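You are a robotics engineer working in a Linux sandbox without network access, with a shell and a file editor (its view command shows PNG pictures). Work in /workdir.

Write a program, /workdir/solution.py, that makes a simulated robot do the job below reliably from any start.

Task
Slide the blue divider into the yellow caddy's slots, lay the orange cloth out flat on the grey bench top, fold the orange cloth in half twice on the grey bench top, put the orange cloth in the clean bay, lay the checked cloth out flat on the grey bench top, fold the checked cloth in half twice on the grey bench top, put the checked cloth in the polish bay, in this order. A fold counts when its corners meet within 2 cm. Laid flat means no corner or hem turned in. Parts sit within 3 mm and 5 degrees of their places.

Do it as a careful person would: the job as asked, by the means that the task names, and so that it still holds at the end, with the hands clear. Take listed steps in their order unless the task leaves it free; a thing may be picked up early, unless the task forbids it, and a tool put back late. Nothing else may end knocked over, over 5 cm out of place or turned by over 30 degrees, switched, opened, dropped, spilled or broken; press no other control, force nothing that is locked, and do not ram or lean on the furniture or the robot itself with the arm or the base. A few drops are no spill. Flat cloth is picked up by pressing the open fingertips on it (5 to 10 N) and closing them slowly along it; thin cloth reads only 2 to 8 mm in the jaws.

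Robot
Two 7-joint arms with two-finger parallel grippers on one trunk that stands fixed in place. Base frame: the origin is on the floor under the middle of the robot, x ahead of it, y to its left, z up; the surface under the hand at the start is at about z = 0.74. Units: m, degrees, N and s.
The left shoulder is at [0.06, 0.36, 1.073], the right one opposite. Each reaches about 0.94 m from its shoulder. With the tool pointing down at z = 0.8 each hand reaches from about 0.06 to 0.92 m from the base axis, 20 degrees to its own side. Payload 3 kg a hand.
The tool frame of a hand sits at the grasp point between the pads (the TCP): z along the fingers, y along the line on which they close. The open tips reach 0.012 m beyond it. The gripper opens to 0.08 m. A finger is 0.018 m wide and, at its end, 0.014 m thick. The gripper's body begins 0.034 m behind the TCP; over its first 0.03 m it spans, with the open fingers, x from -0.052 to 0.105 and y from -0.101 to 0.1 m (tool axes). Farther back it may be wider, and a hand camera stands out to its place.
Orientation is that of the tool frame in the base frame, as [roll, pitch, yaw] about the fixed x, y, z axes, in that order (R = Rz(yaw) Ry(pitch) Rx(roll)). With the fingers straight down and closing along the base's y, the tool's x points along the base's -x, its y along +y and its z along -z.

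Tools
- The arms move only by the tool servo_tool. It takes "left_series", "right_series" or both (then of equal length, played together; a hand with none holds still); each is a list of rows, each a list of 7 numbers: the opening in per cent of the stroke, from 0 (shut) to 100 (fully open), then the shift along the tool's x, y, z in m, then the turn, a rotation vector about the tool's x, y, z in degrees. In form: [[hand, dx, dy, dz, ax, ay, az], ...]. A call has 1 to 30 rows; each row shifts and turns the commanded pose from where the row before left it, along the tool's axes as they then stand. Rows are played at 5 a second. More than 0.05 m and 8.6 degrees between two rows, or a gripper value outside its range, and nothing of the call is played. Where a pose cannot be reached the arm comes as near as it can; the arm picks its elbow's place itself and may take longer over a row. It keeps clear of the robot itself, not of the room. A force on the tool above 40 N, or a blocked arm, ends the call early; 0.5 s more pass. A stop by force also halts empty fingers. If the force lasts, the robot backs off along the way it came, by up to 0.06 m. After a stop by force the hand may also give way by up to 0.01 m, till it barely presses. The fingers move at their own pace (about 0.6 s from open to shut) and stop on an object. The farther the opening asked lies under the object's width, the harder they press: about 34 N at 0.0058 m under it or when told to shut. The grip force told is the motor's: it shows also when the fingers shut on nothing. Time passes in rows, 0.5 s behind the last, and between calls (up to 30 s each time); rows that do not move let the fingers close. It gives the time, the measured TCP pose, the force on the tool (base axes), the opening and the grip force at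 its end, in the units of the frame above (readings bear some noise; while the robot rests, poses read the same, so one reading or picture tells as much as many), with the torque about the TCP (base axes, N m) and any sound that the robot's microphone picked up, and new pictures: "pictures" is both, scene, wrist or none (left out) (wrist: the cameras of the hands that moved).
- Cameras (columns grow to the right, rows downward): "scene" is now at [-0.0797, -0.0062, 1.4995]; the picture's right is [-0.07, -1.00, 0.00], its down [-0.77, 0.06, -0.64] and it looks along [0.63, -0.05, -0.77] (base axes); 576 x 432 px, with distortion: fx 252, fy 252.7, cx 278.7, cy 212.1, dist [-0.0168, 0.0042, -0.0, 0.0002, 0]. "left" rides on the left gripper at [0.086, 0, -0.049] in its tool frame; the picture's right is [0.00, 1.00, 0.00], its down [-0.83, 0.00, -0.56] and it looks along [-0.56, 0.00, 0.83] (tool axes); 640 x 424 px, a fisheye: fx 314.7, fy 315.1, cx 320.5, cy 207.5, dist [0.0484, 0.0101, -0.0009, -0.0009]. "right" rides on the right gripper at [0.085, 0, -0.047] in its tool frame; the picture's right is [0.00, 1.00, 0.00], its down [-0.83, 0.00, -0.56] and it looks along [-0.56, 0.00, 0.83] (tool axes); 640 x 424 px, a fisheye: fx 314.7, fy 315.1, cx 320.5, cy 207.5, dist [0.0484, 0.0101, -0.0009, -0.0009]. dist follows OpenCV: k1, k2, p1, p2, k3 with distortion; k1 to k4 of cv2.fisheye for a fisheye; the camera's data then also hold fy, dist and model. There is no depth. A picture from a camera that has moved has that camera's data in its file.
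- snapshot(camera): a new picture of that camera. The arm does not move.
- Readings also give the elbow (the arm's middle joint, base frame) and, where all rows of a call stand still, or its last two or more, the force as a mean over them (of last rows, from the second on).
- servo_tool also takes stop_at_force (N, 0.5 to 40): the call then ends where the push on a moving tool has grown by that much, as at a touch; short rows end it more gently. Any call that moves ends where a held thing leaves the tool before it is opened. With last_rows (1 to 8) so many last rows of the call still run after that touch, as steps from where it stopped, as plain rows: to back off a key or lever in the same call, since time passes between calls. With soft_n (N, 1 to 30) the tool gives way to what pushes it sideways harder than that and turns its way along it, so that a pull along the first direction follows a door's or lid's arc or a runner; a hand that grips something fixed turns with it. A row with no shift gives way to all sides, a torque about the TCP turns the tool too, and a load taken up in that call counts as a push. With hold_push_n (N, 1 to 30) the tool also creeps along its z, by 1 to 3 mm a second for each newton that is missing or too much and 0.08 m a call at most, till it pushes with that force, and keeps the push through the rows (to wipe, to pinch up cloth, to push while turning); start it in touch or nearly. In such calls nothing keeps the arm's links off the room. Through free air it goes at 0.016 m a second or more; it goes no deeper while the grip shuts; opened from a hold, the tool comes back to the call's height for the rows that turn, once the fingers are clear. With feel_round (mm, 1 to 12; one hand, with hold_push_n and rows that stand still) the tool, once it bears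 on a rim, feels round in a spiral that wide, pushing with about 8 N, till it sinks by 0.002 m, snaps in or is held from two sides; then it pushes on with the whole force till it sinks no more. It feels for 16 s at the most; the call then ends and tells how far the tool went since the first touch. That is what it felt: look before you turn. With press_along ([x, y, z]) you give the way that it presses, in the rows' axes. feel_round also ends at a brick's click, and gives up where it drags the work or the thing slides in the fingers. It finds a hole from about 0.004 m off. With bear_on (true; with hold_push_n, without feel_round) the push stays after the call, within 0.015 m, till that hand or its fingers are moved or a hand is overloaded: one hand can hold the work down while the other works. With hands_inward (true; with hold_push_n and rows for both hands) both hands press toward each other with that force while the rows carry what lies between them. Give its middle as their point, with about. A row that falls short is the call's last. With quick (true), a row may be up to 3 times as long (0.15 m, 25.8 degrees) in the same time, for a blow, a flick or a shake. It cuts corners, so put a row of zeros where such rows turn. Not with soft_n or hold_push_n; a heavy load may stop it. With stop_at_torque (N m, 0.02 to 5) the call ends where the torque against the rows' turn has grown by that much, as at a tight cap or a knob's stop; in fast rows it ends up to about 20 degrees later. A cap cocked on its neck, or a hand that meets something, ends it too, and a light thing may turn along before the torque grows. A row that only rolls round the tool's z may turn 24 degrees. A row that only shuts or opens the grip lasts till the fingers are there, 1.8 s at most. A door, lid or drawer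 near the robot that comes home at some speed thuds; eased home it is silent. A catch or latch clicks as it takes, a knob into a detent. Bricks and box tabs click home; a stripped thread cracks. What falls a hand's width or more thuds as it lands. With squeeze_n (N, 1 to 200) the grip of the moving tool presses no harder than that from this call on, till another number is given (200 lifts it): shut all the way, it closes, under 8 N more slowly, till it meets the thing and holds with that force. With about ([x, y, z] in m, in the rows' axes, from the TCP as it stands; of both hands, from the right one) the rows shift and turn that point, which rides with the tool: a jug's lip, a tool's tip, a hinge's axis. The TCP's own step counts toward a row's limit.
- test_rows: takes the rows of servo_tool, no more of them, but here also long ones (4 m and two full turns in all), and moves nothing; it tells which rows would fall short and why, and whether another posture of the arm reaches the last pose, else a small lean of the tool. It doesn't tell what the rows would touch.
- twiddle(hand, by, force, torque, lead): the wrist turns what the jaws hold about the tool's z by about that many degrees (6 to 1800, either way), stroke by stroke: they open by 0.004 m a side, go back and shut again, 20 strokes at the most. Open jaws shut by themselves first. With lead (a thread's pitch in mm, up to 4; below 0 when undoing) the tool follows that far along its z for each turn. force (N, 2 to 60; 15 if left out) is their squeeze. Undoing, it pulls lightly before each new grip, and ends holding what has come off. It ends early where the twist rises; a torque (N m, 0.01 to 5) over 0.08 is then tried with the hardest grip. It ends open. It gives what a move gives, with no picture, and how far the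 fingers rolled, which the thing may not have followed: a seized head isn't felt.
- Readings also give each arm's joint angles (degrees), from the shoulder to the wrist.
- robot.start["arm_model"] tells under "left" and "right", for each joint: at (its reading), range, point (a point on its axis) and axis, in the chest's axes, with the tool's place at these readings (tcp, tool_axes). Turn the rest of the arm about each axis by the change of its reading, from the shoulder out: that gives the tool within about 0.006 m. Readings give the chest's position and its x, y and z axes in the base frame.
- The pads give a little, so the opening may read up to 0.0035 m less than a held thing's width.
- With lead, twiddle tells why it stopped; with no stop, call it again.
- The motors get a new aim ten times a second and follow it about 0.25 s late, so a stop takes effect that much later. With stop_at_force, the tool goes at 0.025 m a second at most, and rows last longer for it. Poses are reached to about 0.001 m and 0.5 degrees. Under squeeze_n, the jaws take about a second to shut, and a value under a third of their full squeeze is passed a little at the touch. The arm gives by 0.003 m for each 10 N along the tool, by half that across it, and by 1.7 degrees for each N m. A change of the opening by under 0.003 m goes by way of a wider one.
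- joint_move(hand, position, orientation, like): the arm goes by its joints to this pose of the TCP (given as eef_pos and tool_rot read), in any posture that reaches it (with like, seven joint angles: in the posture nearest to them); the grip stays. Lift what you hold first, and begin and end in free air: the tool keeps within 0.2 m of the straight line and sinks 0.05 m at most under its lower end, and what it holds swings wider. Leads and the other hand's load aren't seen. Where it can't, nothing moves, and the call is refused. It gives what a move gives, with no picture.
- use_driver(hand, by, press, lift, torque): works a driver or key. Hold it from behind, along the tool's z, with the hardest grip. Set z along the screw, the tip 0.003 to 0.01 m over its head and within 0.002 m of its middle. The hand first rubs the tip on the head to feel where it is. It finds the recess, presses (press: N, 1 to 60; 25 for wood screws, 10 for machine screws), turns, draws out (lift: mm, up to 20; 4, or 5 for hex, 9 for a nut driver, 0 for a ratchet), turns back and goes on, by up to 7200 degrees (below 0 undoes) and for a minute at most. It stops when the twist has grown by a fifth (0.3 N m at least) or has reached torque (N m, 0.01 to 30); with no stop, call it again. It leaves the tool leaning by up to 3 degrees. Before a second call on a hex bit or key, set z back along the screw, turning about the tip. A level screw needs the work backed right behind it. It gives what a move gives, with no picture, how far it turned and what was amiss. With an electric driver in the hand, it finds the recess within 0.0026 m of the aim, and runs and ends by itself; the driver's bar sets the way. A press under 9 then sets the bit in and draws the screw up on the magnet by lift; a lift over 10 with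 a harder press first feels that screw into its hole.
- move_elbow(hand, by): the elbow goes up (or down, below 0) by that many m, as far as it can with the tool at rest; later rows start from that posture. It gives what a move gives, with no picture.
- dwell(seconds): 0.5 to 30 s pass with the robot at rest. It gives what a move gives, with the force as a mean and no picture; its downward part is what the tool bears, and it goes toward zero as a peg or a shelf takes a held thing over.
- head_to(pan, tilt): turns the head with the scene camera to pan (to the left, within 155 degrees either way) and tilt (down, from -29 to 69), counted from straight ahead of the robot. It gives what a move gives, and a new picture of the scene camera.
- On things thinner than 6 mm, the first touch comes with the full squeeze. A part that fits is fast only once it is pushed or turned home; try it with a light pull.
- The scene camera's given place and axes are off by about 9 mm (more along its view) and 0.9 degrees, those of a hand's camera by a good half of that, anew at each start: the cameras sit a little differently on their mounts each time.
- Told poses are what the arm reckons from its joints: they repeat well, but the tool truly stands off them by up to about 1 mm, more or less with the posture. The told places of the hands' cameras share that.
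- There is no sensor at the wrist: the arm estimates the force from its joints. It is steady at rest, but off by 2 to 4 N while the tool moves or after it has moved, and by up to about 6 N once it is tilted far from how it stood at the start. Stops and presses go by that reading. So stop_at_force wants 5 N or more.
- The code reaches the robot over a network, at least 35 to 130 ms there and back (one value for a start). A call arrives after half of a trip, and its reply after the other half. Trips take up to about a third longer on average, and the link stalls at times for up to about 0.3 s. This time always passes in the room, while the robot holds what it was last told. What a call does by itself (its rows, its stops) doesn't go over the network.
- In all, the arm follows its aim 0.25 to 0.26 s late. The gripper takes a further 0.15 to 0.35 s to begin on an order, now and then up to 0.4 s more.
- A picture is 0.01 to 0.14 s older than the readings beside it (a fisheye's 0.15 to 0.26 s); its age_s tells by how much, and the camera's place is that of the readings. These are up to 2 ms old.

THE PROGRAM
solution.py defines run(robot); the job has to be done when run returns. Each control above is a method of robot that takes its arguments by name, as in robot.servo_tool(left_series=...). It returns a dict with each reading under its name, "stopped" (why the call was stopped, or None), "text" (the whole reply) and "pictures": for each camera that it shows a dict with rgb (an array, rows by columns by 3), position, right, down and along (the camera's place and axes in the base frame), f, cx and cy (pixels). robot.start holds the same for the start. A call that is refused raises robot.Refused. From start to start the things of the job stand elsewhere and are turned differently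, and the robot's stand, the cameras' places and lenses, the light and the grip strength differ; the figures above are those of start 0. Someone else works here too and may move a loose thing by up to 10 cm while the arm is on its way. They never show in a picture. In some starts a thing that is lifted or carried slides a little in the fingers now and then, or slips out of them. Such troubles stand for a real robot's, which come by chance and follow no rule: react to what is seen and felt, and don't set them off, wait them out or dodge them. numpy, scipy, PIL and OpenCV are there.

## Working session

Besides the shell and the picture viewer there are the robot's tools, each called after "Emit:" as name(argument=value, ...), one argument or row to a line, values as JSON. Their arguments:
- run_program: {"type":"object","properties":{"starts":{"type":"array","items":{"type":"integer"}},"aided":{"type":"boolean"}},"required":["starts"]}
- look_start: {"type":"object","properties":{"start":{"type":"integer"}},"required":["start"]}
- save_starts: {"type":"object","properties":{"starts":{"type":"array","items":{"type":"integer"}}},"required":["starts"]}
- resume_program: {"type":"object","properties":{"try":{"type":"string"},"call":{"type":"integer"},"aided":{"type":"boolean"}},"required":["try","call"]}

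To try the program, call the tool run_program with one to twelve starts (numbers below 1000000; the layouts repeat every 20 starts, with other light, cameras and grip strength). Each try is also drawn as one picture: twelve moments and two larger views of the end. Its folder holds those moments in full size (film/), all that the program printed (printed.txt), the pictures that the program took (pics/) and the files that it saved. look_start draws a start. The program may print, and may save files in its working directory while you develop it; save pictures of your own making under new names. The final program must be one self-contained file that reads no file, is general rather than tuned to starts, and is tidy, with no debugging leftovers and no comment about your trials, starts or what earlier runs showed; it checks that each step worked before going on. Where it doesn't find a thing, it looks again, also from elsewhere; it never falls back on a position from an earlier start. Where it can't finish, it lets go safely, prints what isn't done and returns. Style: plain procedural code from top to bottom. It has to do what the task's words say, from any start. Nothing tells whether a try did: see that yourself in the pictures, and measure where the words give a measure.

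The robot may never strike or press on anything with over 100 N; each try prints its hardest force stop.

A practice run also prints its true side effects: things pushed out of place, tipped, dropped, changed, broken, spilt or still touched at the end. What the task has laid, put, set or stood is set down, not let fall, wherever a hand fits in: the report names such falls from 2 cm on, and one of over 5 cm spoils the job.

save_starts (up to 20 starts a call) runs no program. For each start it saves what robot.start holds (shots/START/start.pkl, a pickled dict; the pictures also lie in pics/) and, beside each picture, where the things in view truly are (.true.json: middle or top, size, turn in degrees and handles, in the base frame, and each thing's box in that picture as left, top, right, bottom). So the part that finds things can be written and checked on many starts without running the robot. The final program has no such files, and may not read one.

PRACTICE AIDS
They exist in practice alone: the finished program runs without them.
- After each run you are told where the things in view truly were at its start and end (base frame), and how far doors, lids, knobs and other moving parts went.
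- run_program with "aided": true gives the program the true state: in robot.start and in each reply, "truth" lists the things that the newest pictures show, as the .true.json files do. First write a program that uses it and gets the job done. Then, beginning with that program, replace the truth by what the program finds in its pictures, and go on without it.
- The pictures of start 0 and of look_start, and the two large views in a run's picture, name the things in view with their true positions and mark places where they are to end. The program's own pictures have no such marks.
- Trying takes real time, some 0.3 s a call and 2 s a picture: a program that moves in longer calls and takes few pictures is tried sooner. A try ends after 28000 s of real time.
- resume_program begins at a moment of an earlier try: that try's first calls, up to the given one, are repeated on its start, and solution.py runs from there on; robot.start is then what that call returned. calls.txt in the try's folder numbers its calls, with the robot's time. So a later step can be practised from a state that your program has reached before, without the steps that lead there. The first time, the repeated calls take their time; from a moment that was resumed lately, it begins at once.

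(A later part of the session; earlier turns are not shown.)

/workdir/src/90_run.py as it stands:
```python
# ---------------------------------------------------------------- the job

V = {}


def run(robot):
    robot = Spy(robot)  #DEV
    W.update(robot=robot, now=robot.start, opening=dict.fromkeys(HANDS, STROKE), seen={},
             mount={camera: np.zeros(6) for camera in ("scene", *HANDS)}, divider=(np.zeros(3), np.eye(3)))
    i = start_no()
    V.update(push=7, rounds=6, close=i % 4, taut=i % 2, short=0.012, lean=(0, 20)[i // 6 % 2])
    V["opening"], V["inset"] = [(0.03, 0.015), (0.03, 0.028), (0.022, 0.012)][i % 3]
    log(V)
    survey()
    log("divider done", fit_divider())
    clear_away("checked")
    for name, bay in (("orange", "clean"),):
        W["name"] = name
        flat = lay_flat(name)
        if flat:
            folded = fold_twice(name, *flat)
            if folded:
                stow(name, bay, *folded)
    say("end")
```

```bash
cd /workdir && ls && cat dev/x11.py && cat src/40_cloth.py
```

```text
__pycache__
build.sh
dev
pics
runs
shots
solution.py
src
start0
view
V = dict(pics=False, rounds=14, flat=0.012, edge=0.012, fingers=1.25, fingers2=1.25, bias1=0.003)
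def pick(**k):
    c={a:RND.choice(b) for a,b in k.items()}; V.update(c); log("VARIANT",c)
def late(): return W["now"]["clock"]>V["until"]
def vary(share):
    if share>0.72: pick(edge=[0.004,0.02],fingers2=[0,1.25])
    else: pick(fingers=[0,1.25])
def run(robot):
    robot=Spy(robot)
    W.update(robot=robot, now=robot.start, opening=dict.fromkeys(HANDS, STROKE), seen={}, chance=np.random.default_rng(1),
             mount={camera: np.zeros(6) for camera in ("scene", *HANDS)}, divider=(np.zeros(3), np.eye(3)))
    survey()
    W["name"]="checked"; clear_away("checked")
    for name,bay,until in (("orange","clean",290),):
        W["name"]=name; V.update(until=until)
        corners=lay_flat(name)
        V.update(pics=True)
        pick(bias2=[0.006],hems=[0,0.018],op2=[0.06,0.07],tilt=[35,45],pz=[0.002],deep=[0.025],aside=[0.0,0.025],across=[0.04],low=[0.016,0.03])
        if corners is not None: corners=fold_first(name,corners)
        if corners is not None: corners=fold_second(name,corners)
        if corners is not None: stow(name,bay,corners)
    say("end")
# ---------------------------------------------------------------- cloths in pictures

def cloth_in(picture, name):
    """The cloth's outline on the bench as points 4 mm apart, and whether all of it shows."""
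    cell, x0, y0 = 0.002, W["front"] - 0.06, W["wall"] + 0.004
    view, clear = top_view(picture, (x0, x0 + 0.74), (y0, W["caddy"][1] + 0.25), BENCH + 0.003, cell)
    tone = cv2.GaussianBlur(balanced(view), (0, 0), 0.6)
    red, green, blue = np.moveaxis(tone / (tone.mean(2, keepdims=True) + 0.03), 2, 0)
    orange = (red - green > 0.42) & (green > 0.9 * blue)
    if name == "orange":
        mask = orange & (green < 0.66 * red)
    else:
        squares = clear & (green - red > 0.10) & (green - blue > 0.06)
        foreign = grown(orange | (green - blue > 0.45) | (blue - green > 0.2), 3)
        mask = (green - blue > 0.045) & grown(squares, 16) & ~foreign
    mask = cv2.morphologyEx((mask & clear).astype(np.uint8), cv2.MORPH_OPEN, np.ones((3, 3), np.uint8))
    parts = blobs(mask, 600)
    if not parts:
        return None, False
    part = filled(parts[0])
    rim = rim_of(part)[:, ::-1] * cell + [x0, y0]
    rim = np.mean([np.roll(rim, k, 0) for k in (-1, 0, 1)], axis=0)
    run = np.concatenate([[0], np.cumsum(np.linalg.norm(np.diff(rim, axis=0), axis=1))])
    even = np.arange(0, run[-1], 0.004)
    return np.column_stack([np.interp(even, run, rim[:, k]) for k in (0, 1)]), not (grown(part, 3) & ~clear).any()


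def area_of(outline):
    return cv2.contourArea(outline.astype(np.float32))


def centre_of(outline):
    m = cv2.moments(outline.astype(np.float32))
    return np.array([m["m10"], m["m01"]]) / m["m00"]


def depth_in(outline, points):
    """How far each point lies inside the outline."""
    ring = outline.astype(np.float32)
    return np.array([cv2.pointPolygonTest(ring, (float(x), float(y)), True) for x, y in points])


def look_at(name):
    """The cloth's outline, seen from above by the right hand; None if it is nowhere to be seen."""
    W["opening"].update(left=STROKE, right=STROKE)
    middle = np.array([W["front"] + 0.22, W["caddy"][1] - 0.37])
    places = [middle + d for d in ([0, 0], [0.15, -0.25], [0.15, 0.15], [-0.05, 0.28])]
    spot, outline = W["seen"].get(name, middle), None
    for _ in range(6):
        spot = np.clip(spot, [0.46, W["wall"] + 0.16], [0.66, W["caddy"][1] - 0.25])
        travel({"left": resting("left"), "right": lens_at(*spot, 1.21, 90)}, rest=2)
        W["picture"] = photo("right")
        outline, whole = cloth_in(W["picture"], name)
        if outline is None:
            if not places:
                return None
            spot = places.pop(0)
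            continue
        W["seen"][name] = spot = (outline.min(0) + outline.max(0)) / 2
        if whole:
            break
    snapshot_log(name, outline)  #DEV
    return outline


def rectangle_around(outline, size):
    """The corners of the rectangle of this size whose sides run along most of the outline.

    They come as far left, far right, near right, near left; size is (along x, along y).
    """
    best = (-np.inf, None)
    for heading in np.arange(-45, 45, 1.0):
        axes = spin(heading)[:2, :2]
        points = outline @ axes
        low, high = np.percentile(points, [3, 97], axis=0)
        options = np.array([low + size / 2, (low + high) / 2, high - size / 2])
        for middle in ([a, b] for a in options[:, 0] for b in options[:, 1]):
            outside = (np.abs(points - middle) - size / 2).max(1)
            score = np.exp(-(outside / 0.006) ** 2).sum() - (outside > 0.012).sum()
            if score > best[0]:
                best = (score, (middle + np.array([[1, 1], [1, -1], [-1, -1], [-1, 1]]) * size / 2) @ axes.T)
    return best[1]


def nearest(outline, points):
    return outline[np.linalg.norm(outline[None] - points[:, None], axis=2).argmin(1)]


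def own_corners(outline, corners):
    """The outline's points that stand out farthest toward the rectangle's corners."""
    outward = corners - corners.mean(0)
    return outline[(outward @ outline.T).argmax(1)]


def shortfall(outline, corners):
    """How far the outline stays from the rectangle at its corners, and at worst along its sides."""
    sides = np.vstack([a + np.linspace(0.1, 0.9, 17)[:, None] * (b - a) for a, b in zip(corners, np.roll(corners, -1, 0))])
    return np.linalg.norm(nearest(outline, corners) - corners, axis=1), np.linalg.norm(nearest(outline, sides) - sides, axis=1).max()


def tips_of(outline, trail):
    """The outline's tips, each with a guess (0 to 1) whether it is a corner of the cloth.

    What hung lowest is a corner, so the tips that lie farthest along the trail of the last laying count most.
    """
    before, after = np.roll(outline, 6, 0) - outline, np.roll(outline, -6, 0) - outline
    angle = np.abs(wrap(bearing(before.T) - bearing(after.T), 0))
    hull = cv2.convexHull(outline.astype(np.float32))[:, 0]
    sharpest = angle <= np.min([np.roll(angle, k) for k in range(-5, 6)], axis=0)
    tips = []
    for i in np.flatnonzero(sharpest & (angle < 155) & (depth_in(hull, outline) < 0.008)):
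        likely = 0.45 * np.clip((130 - angle[i]) / 35, 0, 1)
        if trail is not None:
            likely += 0.55 * np.clip(1 - ((outline - outline[i]) @ trail).max() / 0.10, 0, 1)
        tips.append((outline[i], likely))
    return tips


# ---------------------------------------------------------------- handling cloth
# A hold is (place, heading, lean); holds come in a dict by hand.

def free_at(hand, xy, heading, lean=0.0):
    """Whether the hand reaches the bench there, clear of the wall and the caddy."""
    reach = np.linalg.norm(xy - 0.2 * np.sin(np.radians(lean)) * toward(heading) - SHOULDER[hand])
    if not 0.30 < reach < 0.81 or abs(heading - MID_HEADING[hand]) > 125 or xy[0] < W["front"] + 0.02:
        return False
    body = [[a, b] for a in (-0.112, -0.03, 0.052) for b in (-0.10, -0.05, 0, 0.05, 0.10) if a > -0.1 or abs(b) < 0.06]
    body = xy + np.array(body) @ spin(heading)[:2, :2].T
    from_caddy = np.abs((body - W["caddy"][:2]) @ spin(W["caddy"][2])[:2, :2]) - CADDY[:2] / 2
    return body[:, 1].min() > W["wall"] + 0.015 and from_caddy.max(1).min() > 0.003


def lean_for(gap):
    """How far the left hand leans to keep its wrist off the right one's, with the fingers this far apart."""
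    return np.degrees(np.arcsin(np.clip((0.21 - gap) / 0.2, 0, 1)))


def spot_near(outline, tip, heading, fingers):
    """The place on the cloth nearest to one of its tips; with fingers, both open fingertips stand on the cloth there."""
    grid = tip + np.mgrid[-0.045:0.046:0.003, -0.045:0.046:0.003].reshape(2, -1).T
    finger = (PINCH / 2 + 0.007) * toward(heading + 90)
    lack = 4 * (0.014 - depth_in(outline, grid)).clip(0)
    for side in (-1, 1):
        lack += fingers * (0.004 - depth_in(outline, grid + side * finger)).clip(0)
    return grid[np.argmin(np.linalg.norm(grid - tip, axis=1) + lack)]


def pair_holds(left, right):
    """Holds for both hands at these places, the fingers closing across the line between them; None if out of reach."""
    heading, gap = bearing(right - left), np.linalg.norm(right - left)
    holds = {"left": (left, heading, lean_for(gap)), "right": (right, heading + 180, 0.0)}
    fine = gap > 0.13 and -165 < heading < -20 and left[1] - right[1] > 0.07
    return holds if fine and all(free_at(hand, *holds[hand]) for hand in HANDS) else None


def tip_holds(outline, a, b, fingers):
    left, right = (a, b) if a[1] > b[1] else (b, a)
    return pair_holds(*(spot_near(outline, tip, bearing(right - left), fingers) for tip in (left, right)))


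def held(hands):
    return all(0.0012 < width(hand) < 0.02 for hand in hands)


def touch(holds, opening):
    """Sets the open fingertips on the cloth."""
    for hand in holds:
        W["opening"][hand] = opening
    ways = {hand: [above(xy, height, *turn) for height in (0.07, 0.025)] for hand, (xy, *turn) in holds.items()}
    if not travel({hand: ways.get(hand, resting(hand)) for hand in HANDS}, height=0.07):
        return False
    move({hand: [above(xy, height, *turn) for height in (0.009, 0.004, 0.001)] for hand, (xy, *turn) in holds.items()}, step=0.009, rest=1)
    say("touch", holds)  #DEV
    return True


def pinch(holds, opening):
    """Presses the open fingertips on the cloth and closes them along it. True if each hand has some."""
    if not touch(holds, opening):
        return False
    play({hand: [raised(pose(hand), -PRESS)] * 4 for hand in holds}, [opening, opening, 0, 0], squeeze_n=30)
    say("pinch", holds)  #DEV
    if not held(holds):
        let_go(holds)
    return held(holds)


def let_go(hands, opening=0.035):
    grip(hands, opening)
    move({hand: raised(pose(hand), 0.05) for hand in hands}, step=0.025)


def slide(holds, shift):
    """Draws the cloth along the bench under the pressing fingertips."""
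    if touch(holds, 0.02):
        down = {hand: raised(pose(hand), -0.7 * PRESS) for hand in holds}
        move({hand: [p, p, p + [*shift, 0, 0, 0, 0]] for hand, p in down.items()}, step=0.02, rest=1)
        say("slid", holds)  #DEV
        move({hand: raised(pose(hand), 0.03) for hand in holds}, step=0.015)


def abreast(gap):
    """Holds for both hands side by side, counted from the left one."""
    return {"left": (np.zeros(2), -90.0, lean_for(gap)), "right": (np.array([0, -gap]), 90.0, 0.0)}


def carry(holds, course, step=0.045, **options):
    """Takes the holds through a course of (x, y, height, tilt); with tilt the fingers point toward the robot."""
    ways = {hand: [above(offset + [x, y], height, heading, lean, -tilt * toward(heading + 90)[0]) for x, y, height, tilt in course]
            for hand, (offset, heading, lean) in holds.items()}
    return move(ways, step=step, **options) and held(holds)


def hoist(hands, height):
    return move({hand: raised(pose(hand), height) for hand in hands}, step=0.025) and held(hands)


def set_down(hands):
    """Brings whatever the hands still hold back over the bench, lowers it and lets go."""
    if any(held([hand]) for hand in hands):
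        inward = max(0.0, W["front"] + 0.25 - min(pose(hand)[0] for hand in hands))
        upright = {hand: pose(hand) * [1, 1, 1, 1, 1, 0] + [inward, 0, 0.02, 0, 0, 0] for hand in hands}
        move({hand: [p, above(p[:2], 0.03, *p[3:])] for hand, p in upright.items()}, step=0.03)
    let_go(hands)


def draw_in(holds, y, length, end):
    """Lets the held cloth down before the bench's edge and draws it in over that edge, which smooths it."""
    out, tilt = W["front"] - 0.035, 45 * ("right" in holds)
    low = 0.045 + 0.1 * np.sin(np.radians(holds["left"][2]))
    fine = carry(holds, [(out, y, length, tilt), (out, y, low, tilt)], rest=1)
    say("out", holds)  #DEV
    if V["pics"]: cl(W["name"], "hang")  #DEV
    if fine and carry(holds, [(max(out + 0.1, end - 0.06), y, low - 0.015, 0), (end, y, low - 0.035, 0)], step=0.025):
        say("laid", holds)  #DEV
        let_go(holds, 0.03)
        return True
    set_down(holds)
    return False


def lane():
    """The y along which the left hand lays cloth down, clear of the caddy."""
    return W["caddy"][1] - 0.255


def stretch(holds):
    """Pinches the cloth with both hands, lifts it and draws it taut. Gives the gap between the hands."""
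    if not pinch(holds, PINCH):
        return None
    gap = np.linalg.norm(holds["left"][0] - holds["right"][0])
    if hoist(HANDS, 0.08) and carry(abreast(gap), [(0.58, lane(), 0.27, 0)], step=0.035):
        move({"right": above([0.58, lane() - max(gap, 0.35)], 0.27, 90)}, step=0.004, stop_at_force=6)
        say("taut %.3f" % (lane() - pose("right")[1]))  #DEV
        if held(HANDS):
            return lane() - pose("right")[1] - 0.004
    set_down(HANDS)
    return None


def spread(name, holds):
    """Opens the cloth between both hands and lays it down away from the robot. Gives the direction in which it trails."""
    gap = stretch(holds)
    if gap and draw_in(abreast(gap), lane(), 0.25, 0.68):
        W["seen"][name] = np.array([0.57, lane() - gap / 2])
        return np.array([-1.0, 0.0])
    return None


def smooth(name, holds):
    """Lays the cloth down toward the robot by its near hem, and lets that hem fall open over the bench's edge."""
    gap = stretch(holds)
    if gap:
        edge, y = W["front"] + V["edge"], lane()
        course = [(0.80, y, 0.27, -35), (0.79, y, 0.25, -35), (0.63, y, 0.20, -15), (edge + 0.09, y, 0.06, 25), (edge, y, 0.04, 45)]
        if gap > 0.2 and carry(abreast(gap), course[:2], rest=1) and carry(abreast(gap), course[2:], step=0.03):
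            say("at edge")  #DEV
            grip(HANDS, 0.035)
            move({hand: pose(hand) + [0.06, 0, 0.08, 0, 0, 0] for hand in HANDS}, step=0.03)
            carry(abreast(gap), [(edge + 0.22, y, 0.14, 0)])
        else:
            draw_in(abreast(gap), y, 0.25, 0.68)
        W["seen"][name] = np.array([edge + 0.1, y - gap / 2])


def draw_out(name, outline, tips):
    """Lets the cloth hang from one of its tips and draws it out on the bench. Gives the direction in which it trails."""
    centre = centre_of(outline)
    for tip in [*tips, centre]:
        across = bearing(centre - tip)
        for heading in sorted((wrap(across + turn, 55) for turn in (0, 180, 90, -90)), key=lambda h: abs(h - 60)):
            spot = spot_near(outline, tip, heading, 1)
            if free_at("right", spot, heading):
                log("draw", np.round(spot, 3), round(heading))  #DEV
                start, end = W["wall"] + 0.13, lane() - 0.01
                holds = {"right": (np.zeros(2), 90.0, 0.0)}
                course = [(0.50 + 0.08 * t, start + t * (end - start), height, 0) for t, height in ((0, 0.33), (0.4, 0.25), (0.8, 0.12), (1, 0.012))]
                if pinch({"right": (spot, heading, 0.0)}, PINCH + 0.01):
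                    fine = hoist(holds, 0.22) and carry(holds, course[:1], rest=1) and carry(holds, course[1:], step=0.035)
                    (let_go if fine else set_down)(holds)
                    W["seen"][name] = pose("right")[:2] - [0.03, 0.13]
                return np.array([0.0, -1.0])
    return None


def clear_away(name):
    """Moves this cloth to the far right, out of the space in which the other one is folded."""
    goal = np.array([0.77, W["wall"] + 0.10])
    for _ in range(3):
        outline = look_at(name)
        if outline is None or not ((outline[:, 0] < 0.78) & (outline[:, 1] > W["wall"] + 0.25)).any():
            return
        spot = np.clip(centre_of(outline), [0, W["wall"] + 0.125], [0.81, 1])
        if pinch({"right": (spot, 0.0, 0.0)}, 0.06):
            move({"right": [above(spot, 0.19, 0), above(goal, 0.19, -80), above(goal, 0.035, -80)]})
            let_go(["right"])
            W["seen"][name] = goal


def best_holds(outline, side, trail, doubt):
    """Holds at the two tips that are most likely the ends of one hem; with doubt, chance has a part in the choice."""
    tips, pairs = tips_of(outline, trail), []
    for i, (a, likely_a) in enumerate(tips):
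        for b, likely_b in tips[:i]:
            apart, beside = np.linalg.norm(a - b), (outline - a) @ toward(bearing(b - a) + 90)
            score = likely_a + likely_b + 5 * min(apart, side) - 15 * max(0, apart - side - 0.015) - 12 * min(beside.max(), -beside.min())
            pairs.append((score + doubt * W["chance"].normal(), a, b))
    for score, a, b in sorted(pairs, key=lambda pair: -pair[0])[:12]:
        holds = tip_holds(outline, a, b, V["fingers"]) if score > 0.4 else None
        if holds:
            log("pair score %.2f" % score, np.round(a, 3), np.round(b, 3), "off true", off_true([a, b]))  #DEV
            return holds
    return None


def crease_holds(corners):
    """Holds for both hands at the middles of the left and the right hem, a little toward the half that will lie on top."""
    left, right = (corners[0] + corners[3]) / 2, (corners[1] + corners[2]) / 2
    inward, back = 0.018 * unit(right - left), V["bias1"] * unit(corners[3] - corners[0])
    return pair_holds(left + inward + back, right - inward + back)


def lay_flat(name):
    """Spreads the cloth until it lies flat where both hands can fold it. Gives its corners."""
    side, trail, best, stalled = CLOTH[name], None, 0.0, 0
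    for turn in range(V["rounds"] + 1):
        outline = look_at(name)
        if outline is None:
            return None
        corners = rectangle_around(outline, np.full(2, side))
        at_corners, at_sides = shortfall(outline, corners)
        share, tips = area_of(outline) / side ** 2, own_corners(outline, corners)
        log("state", name, turn, "share %.2f" % share, "corners", np.round(at_corners * 1000), "sides %.0f" % (at_sides * 1000), "true", off_true(corners), "open", truth(name + " cloth")["lies_open"])  #DEV
        if share > 0.65 and outline[:, 0].min() < W["front"] + 0.005:
            holds = tip_holds(outline, tips[0], tips[1], 0)
            if holds:
                log("slide")  #DEV
                shift = np.array([max(W["front"] + 0.05, 0.39) + side - tips[:2, 0].mean(), 0])
                slide(holds, shift)
                W["seen"][name] = W["seen"][name] + shift
                continue
        if at_corners.max() < V["flat"] and at_sides < 0.011 and share > 0.94 and crease_holds(corners):
            return corners
        if turn == V["rounds"] or late():  #DEV
            return corners if share > 0.88 and crease_holds(corners) else None  #DEV
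        stalled = 0 if share > best + 0.03 else stalled + 1
        best = max(best, share)
        vary(share)  #DEV
        holds = tip_holds(outline, tips[3], tips[2], V["fingers2"]) if share > 0.72 and stalled % 3 < 2 else None
        if holds and np.linalg.norm(tips[3] - tips[2]) > side - 0.05:
            log("hem")  #DEV
            smooth(name, holds)
            trail = None
            continue
        holds = best_holds(outline, side, trail, 0.2 * stalled) if stalled < 4 or share > 0.72 else None
        if holds:
            trail = spread(name, holds)
        else:
            tips = sorted(tips_of(outline, trail), key=lambda tip: -tip[1] + 0.3 * W["chance"].normal())
            trail, best, stalled = draw_out(name, outline, [tip for tip, _ in tips]), 0.0, 0
    return None


def folded(name, size):
    """The corners of the cloth if it lies as a rectangle of this size."""
    outline = look_at(name)
    if outline is None:
        return None
    corners = rectangle_around(outline, size)
    at_corners, at_sides = shortfall(outline, corners)
    log("FOLDED", np.round(size, 2), "corners", np.round(at_corners * 1000), "sides %.0f" % (at_sides * 1000), "rect", np.round(cv2.minAreaRect(outline.astype(np.float32))[1], 3), "PAIRS", pairs(name))  #DEV
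    W["outline"] = outline
    return corners if at_corners.max() < 0.025 and depth_in(corners, outline).min() > -0.025 else None


def fold_first(name, corners):
    """Lifts the flat cloth along its middle, so that it hangs in two halves, and lays it down. Gives its corners."""
    side, holds = CLOTH[name], crease_holds(corners)
    if not pinch(holds, 0.05):
        return None
    photo("left"); cl(name, "gathered")  #DEV
    gap, end = np.linalg.norm(holds["left"][0] - holds["right"][0]), max(W["front"] + 0.17, 0.45)
    if not hoist(HANDS, side / 2):
        set_down(HANDS)
    elif draw_in(abreast(gap), lane(), side / 2, end):
        W["seen"][name] = np.array([end - 0.05, lane() - gap / 2])
        return folded(name, np.array([side / 2, side]))
    return None


def fold_second(name, corners):
    """Lifts the halved cloth across its middle and lays it down, its open end by the bench's edge. Gives its corners."""
    side, way = CLOTH[name], unit(corners[0] - corners[1])
    middle = corners.mean(0) - V["bias2"] * way + V["hems"] * unit(corners[3] - corners[0])
    if not pinch({"left": (middle, bearing(way) - 90, 0.0)}, V["op2"]):
        return None
    photo("left"); cl(name, "gathered")  #DEV
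    y = W["caddy"][1] - 0.27
    if not hoist(["left"], side / 2):
        set_down(["left"])
    elif draw_in({"left": (np.zeros(2), -90.0, 0.0)}, y, side / 2, W["front"] + 0.155 - V["op2"] / 2):
        W["seen"][name] = np.array([W["front"] + 0.08, y])
        return folded(name, np.full(2, side / 2))
    return None


def clasp(xy, heading):
    """Draws the cloth's end past the bench's edge with one fingertip, then closes the other on it from below."""
    tilt = V["tilt"]

    def tip_at(x, height, opening):
        p = np.array([x, xy[1], BENCH + height, heading, 0, tilt])
        p[:3] -= tool_axes(p) @ [0, opening / 2, TIP]
        return p

    W["opening"]["left"], edge = STROKE, W["front"] - 0.001
    fine = travel({"left": [tip_at(xy[0], 0.08, STROKE), tip_at(xy[0], 0.02, STROKE)], "right": resting("right")})
    say("over", ["left"])  #DEV
    fine = fine and move({"left": [tip_at(xy[0], 0.008, STROKE), *[tip_at(xy[0], V["pz"], STROKE)] * 2, tip_at(edge, V["pz"], STROKE)]}, step=0.006, rest=1)
    say("drawn", ["left"]); photo("left"); cl(W["name"], "drawn")  #DEV
    if fine:
        openings = np.linspace(STROKE, 0, 17)
        play({"left": [tip_at(edge, 0.005 + 0.004 * (opening < 0.03), max(opening, 0.004)) for opening in [*openings, 0, 0]]}, [*openings, 0, 0], squeeze_n=200)
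        say("clasped", ["left"]); photo("left"); cl(W["name"], "clasped")  #DEV
    return fine and held(["left"])


def stow(name, bay, corners):
    """Takes the folded cloth by its open end and lays it into its bay."""
    along, length = W["bay"][bay], CLOTH[name] / 2 - V["deep"]
    near = W["outline"][W["outline"][:, 0] < corners[2:, 0].mean() + 0.03]
    y = corners[2:, 1].mean() + V["aside"]
    x = near[np.abs(near[:, 1] - y) < 0.02, 0].min()
    log("end at", round(x - W["front"], 3))  #DEV
    if x > W["front"] + 0.03 or not clasp(np.array([x + V["deep"], y]), -90.0):
        return False
    heading, sense = W["caddy"][2] - 180 * (along > 0), 1 if along > 0 else -1
    along += sense * V["aside"]
    fine = move({"left": [raised(pose("left"), 0.05), above(pose("left")[:2] + [0.1, 0], length + 0.07, -90)]}, step=0.03)
    fine = fine and move({"left": above(in_caddy(along, -0.09), length + 0.07, heading)}, rest=2)
    say("over bay", ["left"]); cl(name, "hang")  #DEV
    course = [(-0.075, length + 0.015), (-0.02, 0.72 * length), (0.02, 0.42 * length), (V["across"], V["low"])]
    move({"left": [above(in_caddy(along, across), height, heading) for across, height in course]}, step=0.015)
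    say("in bay", ["left"]); photo("left"); cl(name, "down")  #DEV
    grip(["left"], 0.03)
    move({"left": raised(pose("left"), 0.10)}, step=0.02)
    W["opening"]["left"] = STROKE
    travel({"left": lens_at(*in_caddy(along), 1.08, -90)}, rest=2)
    photo("left"); cl(name, "stowed"); log("STOWED", pairs(name))  #DEV
    return True
```

```bash
cd /workdir && cat src/10_motion.py && cat build.sh && cat dev/aid.py
```

```text
import cv2
import numpy as np
from scipy.optimize import least_squares
from scipy.spatial.transform import Rotation

# Measures of the bench, the parts and the hands (m).
BENCH = 0.74
FLOOR = BENCH + 0.004
CADDY = np.array([0.3793, 0.1995, 0.054])
LABEL = np.array([0.0402, 0.12, 0.0])
BAY = 0.095
DIVIDER = np.array([0.189, 0.004, 0.067])
OFF_MIDDLE = 0.022
CLOTH = {"orange": 0.274, "checked": 0.274}
TIP = 0.012
STROKE = 0.08
PRESS = 0.0022
PINCH = 0.04
LENS = np.array([0.086, 0.0, -0.049])
SHOULDER = {"left": np.array([0.06, 0.36]), "right": np.array([0.06, -0.36])}
MID_HEADING = {"left": -55.0, "right": 55.0}
HANDS = ("left", "right")

# What is known of the robot and the room during a run.
W = {}


# ---------------------------------------------------------------- moving
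# A pose is [x, y, z, heading, lean, roll]. With no lean or roll the fingers point
# down, close across the heading, and the hand's camera looks along the heading.

def unit(v):
    return v / np.linalg.norm(v)


def bearing(v):
    return np.degrees(np.arctan2(v[1], v[0]))


def toward(heading):
    return np.array([np.cos(np.radians(heading)), np.sin(np.radians(heading))])


def wrap(angle, middle, span=360.0):
    return (angle - middle + span / 2) % span - span / 2 + middle


def spin(heading):
    return Rotation.from_euler("z", heading, degrees=True).as_matrix()


def tool_axes(p):
    return Rotation.from_euler("ZYX", [p[3], -p[4], p[5]], degrees=True).as_matrix() * [-1, 1, -1]


def pose(hand):
    axes = Rotation.from_euler("xyz", W["now"][hand + "_tool_rot"], degrees=True).as_matrix()
    heading, pitch, roll = Rotation.from_matrix(axes * [-1, 1, -1]).as_euler("ZYX", degrees=True)
    return np.array([*W["now"][hand + "_eef_pos"], wrap(heading, MID_HEADING[hand]), -pitch, roll])


def above(xy, height, heading, lean=0.0, roll=0.0):
    """The pose with the fingertips this high over the bench."""
    return np.array([xy[0], xy[1], BENCH + TIP + height, heading, lean, roll])


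def lens_at(x, y, z, heading, lean=-24.0):
    """The pose that brings the hand's camera to this place."""
    p = np.array([x, y, z, heading, lean, 0.0])
    p[:3] -= tool_axes(p) @ LENS
    return p


def raised(p, by):
    return p + [0, 0, by, 0, 0, 0]


def play(paths, openings=None, **options):
    """Plays up to 30 poses a hand, one to a row. With no openings for the rows, those in W["opening"] hold."""
    for hand, path in paths.items():
        last, rows = pose(hand), []
        for i, p in enumerate(path):
            if openings is not None:
                W["opening"][hand] = float(openings[i])
            axes = tool_axes(last)
            turn = Rotation.from_matrix(axes.T @ tool_axes(p)).as_rotvec(degrees=True)
            rows.append([100 * W["opening"][hand] / STROKE, *(axes.T @ (p[:3] - last[:3])).tolist(), *turn.tolist()])
            last = p
        options[hand + "_series"] = rows
    W["now"] = W["robot"].servo_tool(**options)
    return W["now"]["stopped"]


def move(ways, step=0.045, rest=0, **options):
    """Takes each hand through its poses, the hands in step. True if all arrive."""
    ways = {hand: np.atleast_2d(way) for hand, way in ways.items()}
    paths = {hand: [pose(hand)] for hand in ways}
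    for i in range(max(len(way) for way in ways.values())):
        legs = {hand: way[min(i, len(way) - 1)] - paths[hand][-1] for hand, way in ways.items()}
        count = max(max(np.linalg.norm(d[:3]) / step, np.abs(d[3:]).sum() / 8.4) for d in legs.values())
        count = max(1, int(np.ceil(count)))
        for hand, d in legs.items():
            paths[hand] += [paths[hand][-1] + d * (k + 1) / count for k in range(count)]
    paths = {hand: path[1:] + path[-1:] * rest for hand, path in paths.items()}
    for first in range(0, len(paths[next(iter(paths))]), 30):
        part = {hand: path[first:first + 30] for hand, path in paths.items()}
        stopped = play(part, **options)
        off = [np.abs(pose(hand) - path[-1]) for hand, path in part.items()]
        if stopped or max(max(d[:3].max() / 0.008, d[3:].max() / 4) for d in off) > 1:
            if not (stopped and "as much as" in stopped): log("   SHORT", np.round(off, 3).tolist(), W["now"]["text"].split("\n")[-1][:250])  #DEV
            return False
    return True


def grip(hands, opening, rows=1, **options):
    """Sets the opening of these hands, which stand still."""
    for hand in hands:
        W["opening"][hand] = opening
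    return play({hand: [pose(hand)] * rows for hand in hands}, **options)


def width(hand):
    return W["now"][hand + "_grip_width"]


def straighten(hand):
    """Swings the elbow back over the line from the shoulder to the hand, away from the wall."""
    p, q = pose(hand), W["now"][hand + "_joint angles"]
    aim = bearing(p[:2] - SHOULDER[hand])
    like = [aim, q[1], 0.0, q[3], 0.0, q[5], aim - p[3]]
    log("   straighten", hand, q)  #DEV
    try:
        W["now"] = W["robot"].joint_move(hand=hand, position=p[:3].tolist(), orientation=W["now"][hand + "_tool_rot"], like=[float(a) for a in like])
    except W["robot"].Refused:
        log("   REFUSED")  #DEV
        pass


def travel(goals, height=0.10, **options):
    """Brings free hands to their goals, the fingertips at least this high on the way."""
    ways, level = {}, BENCH + TIP + height
    for hand, goal in goals.items():
        if abs(W["now"][hand + "_joint angles"][2]) > {"left": 45, "right": 18}[hand]:
            move({hand: raised(pose(hand), max(0, level - pose(hand)[2]))})
            straighten(hand)
        way = np.atleast_2d(goal)
        start = pose(hand)
        ways[hand] = [raised(start, max(0, level - start[2])), raised(way[0], max(0, level - way[0][2])), *way]
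    return move(ways, **options)


def resting(hand):
    """Where a hand waits, out of the other's way."""
    y = W["caddy"][1]
    return above([0.52, y - 0.04], 0.16, -90) if hand == "left" else above([0.60, y - 0.56], 0.20, 80)


#!/bin/bash
# build.sh dev [runfile] | final
cd /workdir/src
if [ "$1" = final ]; then cat [0-8]*.py 90_run.py | grep -v '#DEV' > ../solution.py
else cat [0-8]*.py ../dev/aid.py ../dev/res.py ${2:-90_run.py} > ../solution.py; fi
python3 -m py_compile ../solution.py && wc -l ../solution.py

import time
STARTS={0: [0.543, 0.2934, 0.9866], 1: [0.4734, 0.2556, 1.0824], 2: [0.5218, 0.212, 1.0417], 3: [0.5691, 0.2068, 1.0203], 4: [0.5251, 0.1282, 0.9927], 5: [0.6208, 0.2337, 1.0762], 6: [0.5815, 0.1917, 0.9908], 7: [0.5793, 0.2485, 0.992], 8: [0.5557, 0.1659, 1.095], 9: [0.6393, 0.2428, 1.0041], 10: [0.4792, 0.0734, 0.9965], 11: [0.6127, 0.2671, 1.0768], 12: [0.5164, 0.1738, 1.0063], 13: [0.5843, 0.2169, 1.0846], 14: [0.6298, 0.282, 1.0693], 15: [0.5476, 0.2002, 1.0675], 16: [0.5257, 0.1527, 0.9993], 17: [0.534, 0.1495, 1.0515], 18: [0.5488, 0.2823, 1.0899], 19: [0.6439, 0.2283, 1.0689]}
LOG=open("log.txt","w")
T0=time.time()
def log(*a):
    print(*a,file=LOG,flush=True)
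def start_no():
    p=np.array(W["robot"].start["left_eef_pos"])
    return min(STARTS,key=lambda i:np.linalg.norm(p-STARTS[i]))
TR={}
def note(r):
    if r and r.get("truth"):
        for o in r["truth"]: TR[o["name"]]=o
def truth(name):
    t=TR.get(name)
    if name=="blue divider" and t: return (t["centre"],t["yaw"],t["tilt"])
    if name=="yellow wiper caddy" and not t: return {"centre":None}
    return t
class Spy:
    def __init__(s,r):
        s.r=r; s.start=r.start; s.Refused=r.Refused; s.n=0; note(r.start)
    def __getattr__(s,k):
        f=getattr(s.r,k)
        def g(**kw):
            out=f(**kw); s.n+=1; note(out)
            if out.get("stopped") and "as much as was asked" not in out["stopped"]: log("   STOP call",s.n,out["stopped"][:150])
            return out
        return g

def say(tag="",hands=("left","right")):
    n = W["now"]
    log(tag, "#%d t=%.0f(%.0f)" % (W["robot"].n,n["clock"],time.time()-T0), *["| %s %s F%s w%.1f" % (h[0].upper(), np.round(n[h + "_eef_pos"],4).tolist(), n[h + "_wrist_force"], 1000*n[h + "_grip_width"]) for h in hands], "elb %.2f" % (n["right_elbow"][1]-W.get("wall",0)), np.round(n["right_joint angles"]).astype(int).tolist())
def cl(name,tag=""):
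    if tag=="hang" and TR: photo("scene")
    t = truth(name+" cloth")
    if not t: return
    c=np.array(t["own_corners"])
    log("   ",tag, name[:3], np.round(c*1000).astype(int).tolist(), "open",t["lies_open"], "top",t["top_z"],"sides",np.round(1000*np.linalg.norm(c-np.roll(c,-1,0),axis=1)).astype(int).tolist())
    return c
SHOT=[0]
def snapshot_log(name,outline):
    import pickle
    SHOT[0]+=1
    say("look%02d"%SHOT[0],[])
    cl(name,"seen")
    x0,y0=W["front"]-0.03,W["wall"]
    v,_=top_view(W["picture"],(x0,x0+0.56),(y0,y0+0.72),BENCH+0.003,0.0015)
    v=np.clip(balanced(v)*130,0,255).astype(np.uint8)[:,:,::-1].copy()
    px=lambda p:(int((p[1]-y0)/0.0015),int((p[0]-x0)/0.0015))
    if outline is not None:
        for p in outline[::3]: cv2.circle(v,px(p),0,(255,255,0),-1)
    t=truth(name+" cloth")
    if t:
        for p in t["own_corners"]: cv2.circle(v,px(p),3,(0,255,255),1)
    cv2.imwrite("top%02d.png"%SHOT[0],v[::-1,::-1])
    pickle.dump(dict(name=name,outline=outline,truth=t,call=W["robot"].n,W={k:W[k] for k in ("front","wall","caddy","mount","picture")}),open("top%02d.pkl"%SHOT[0],"wb"))
def tr(name=None):
    return np.array(truth((name or W["name"])+" cloth")["own_corners"])
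def off_true(points):
    if not truth(W["name"]+" cloth"): return None
    return np.round(1000*np.linalg.norm(tr()[None,:,:2]-np.array(points)[:,None],axis=2).min(1))
def pairs(name):
    if not truth(name+" cloth"): return None
    t=tr(name); return np.round(np.sort([np.linalg.norm(p-q) for k,p in enumerate(t) for q in t[:k]])*1000)
```

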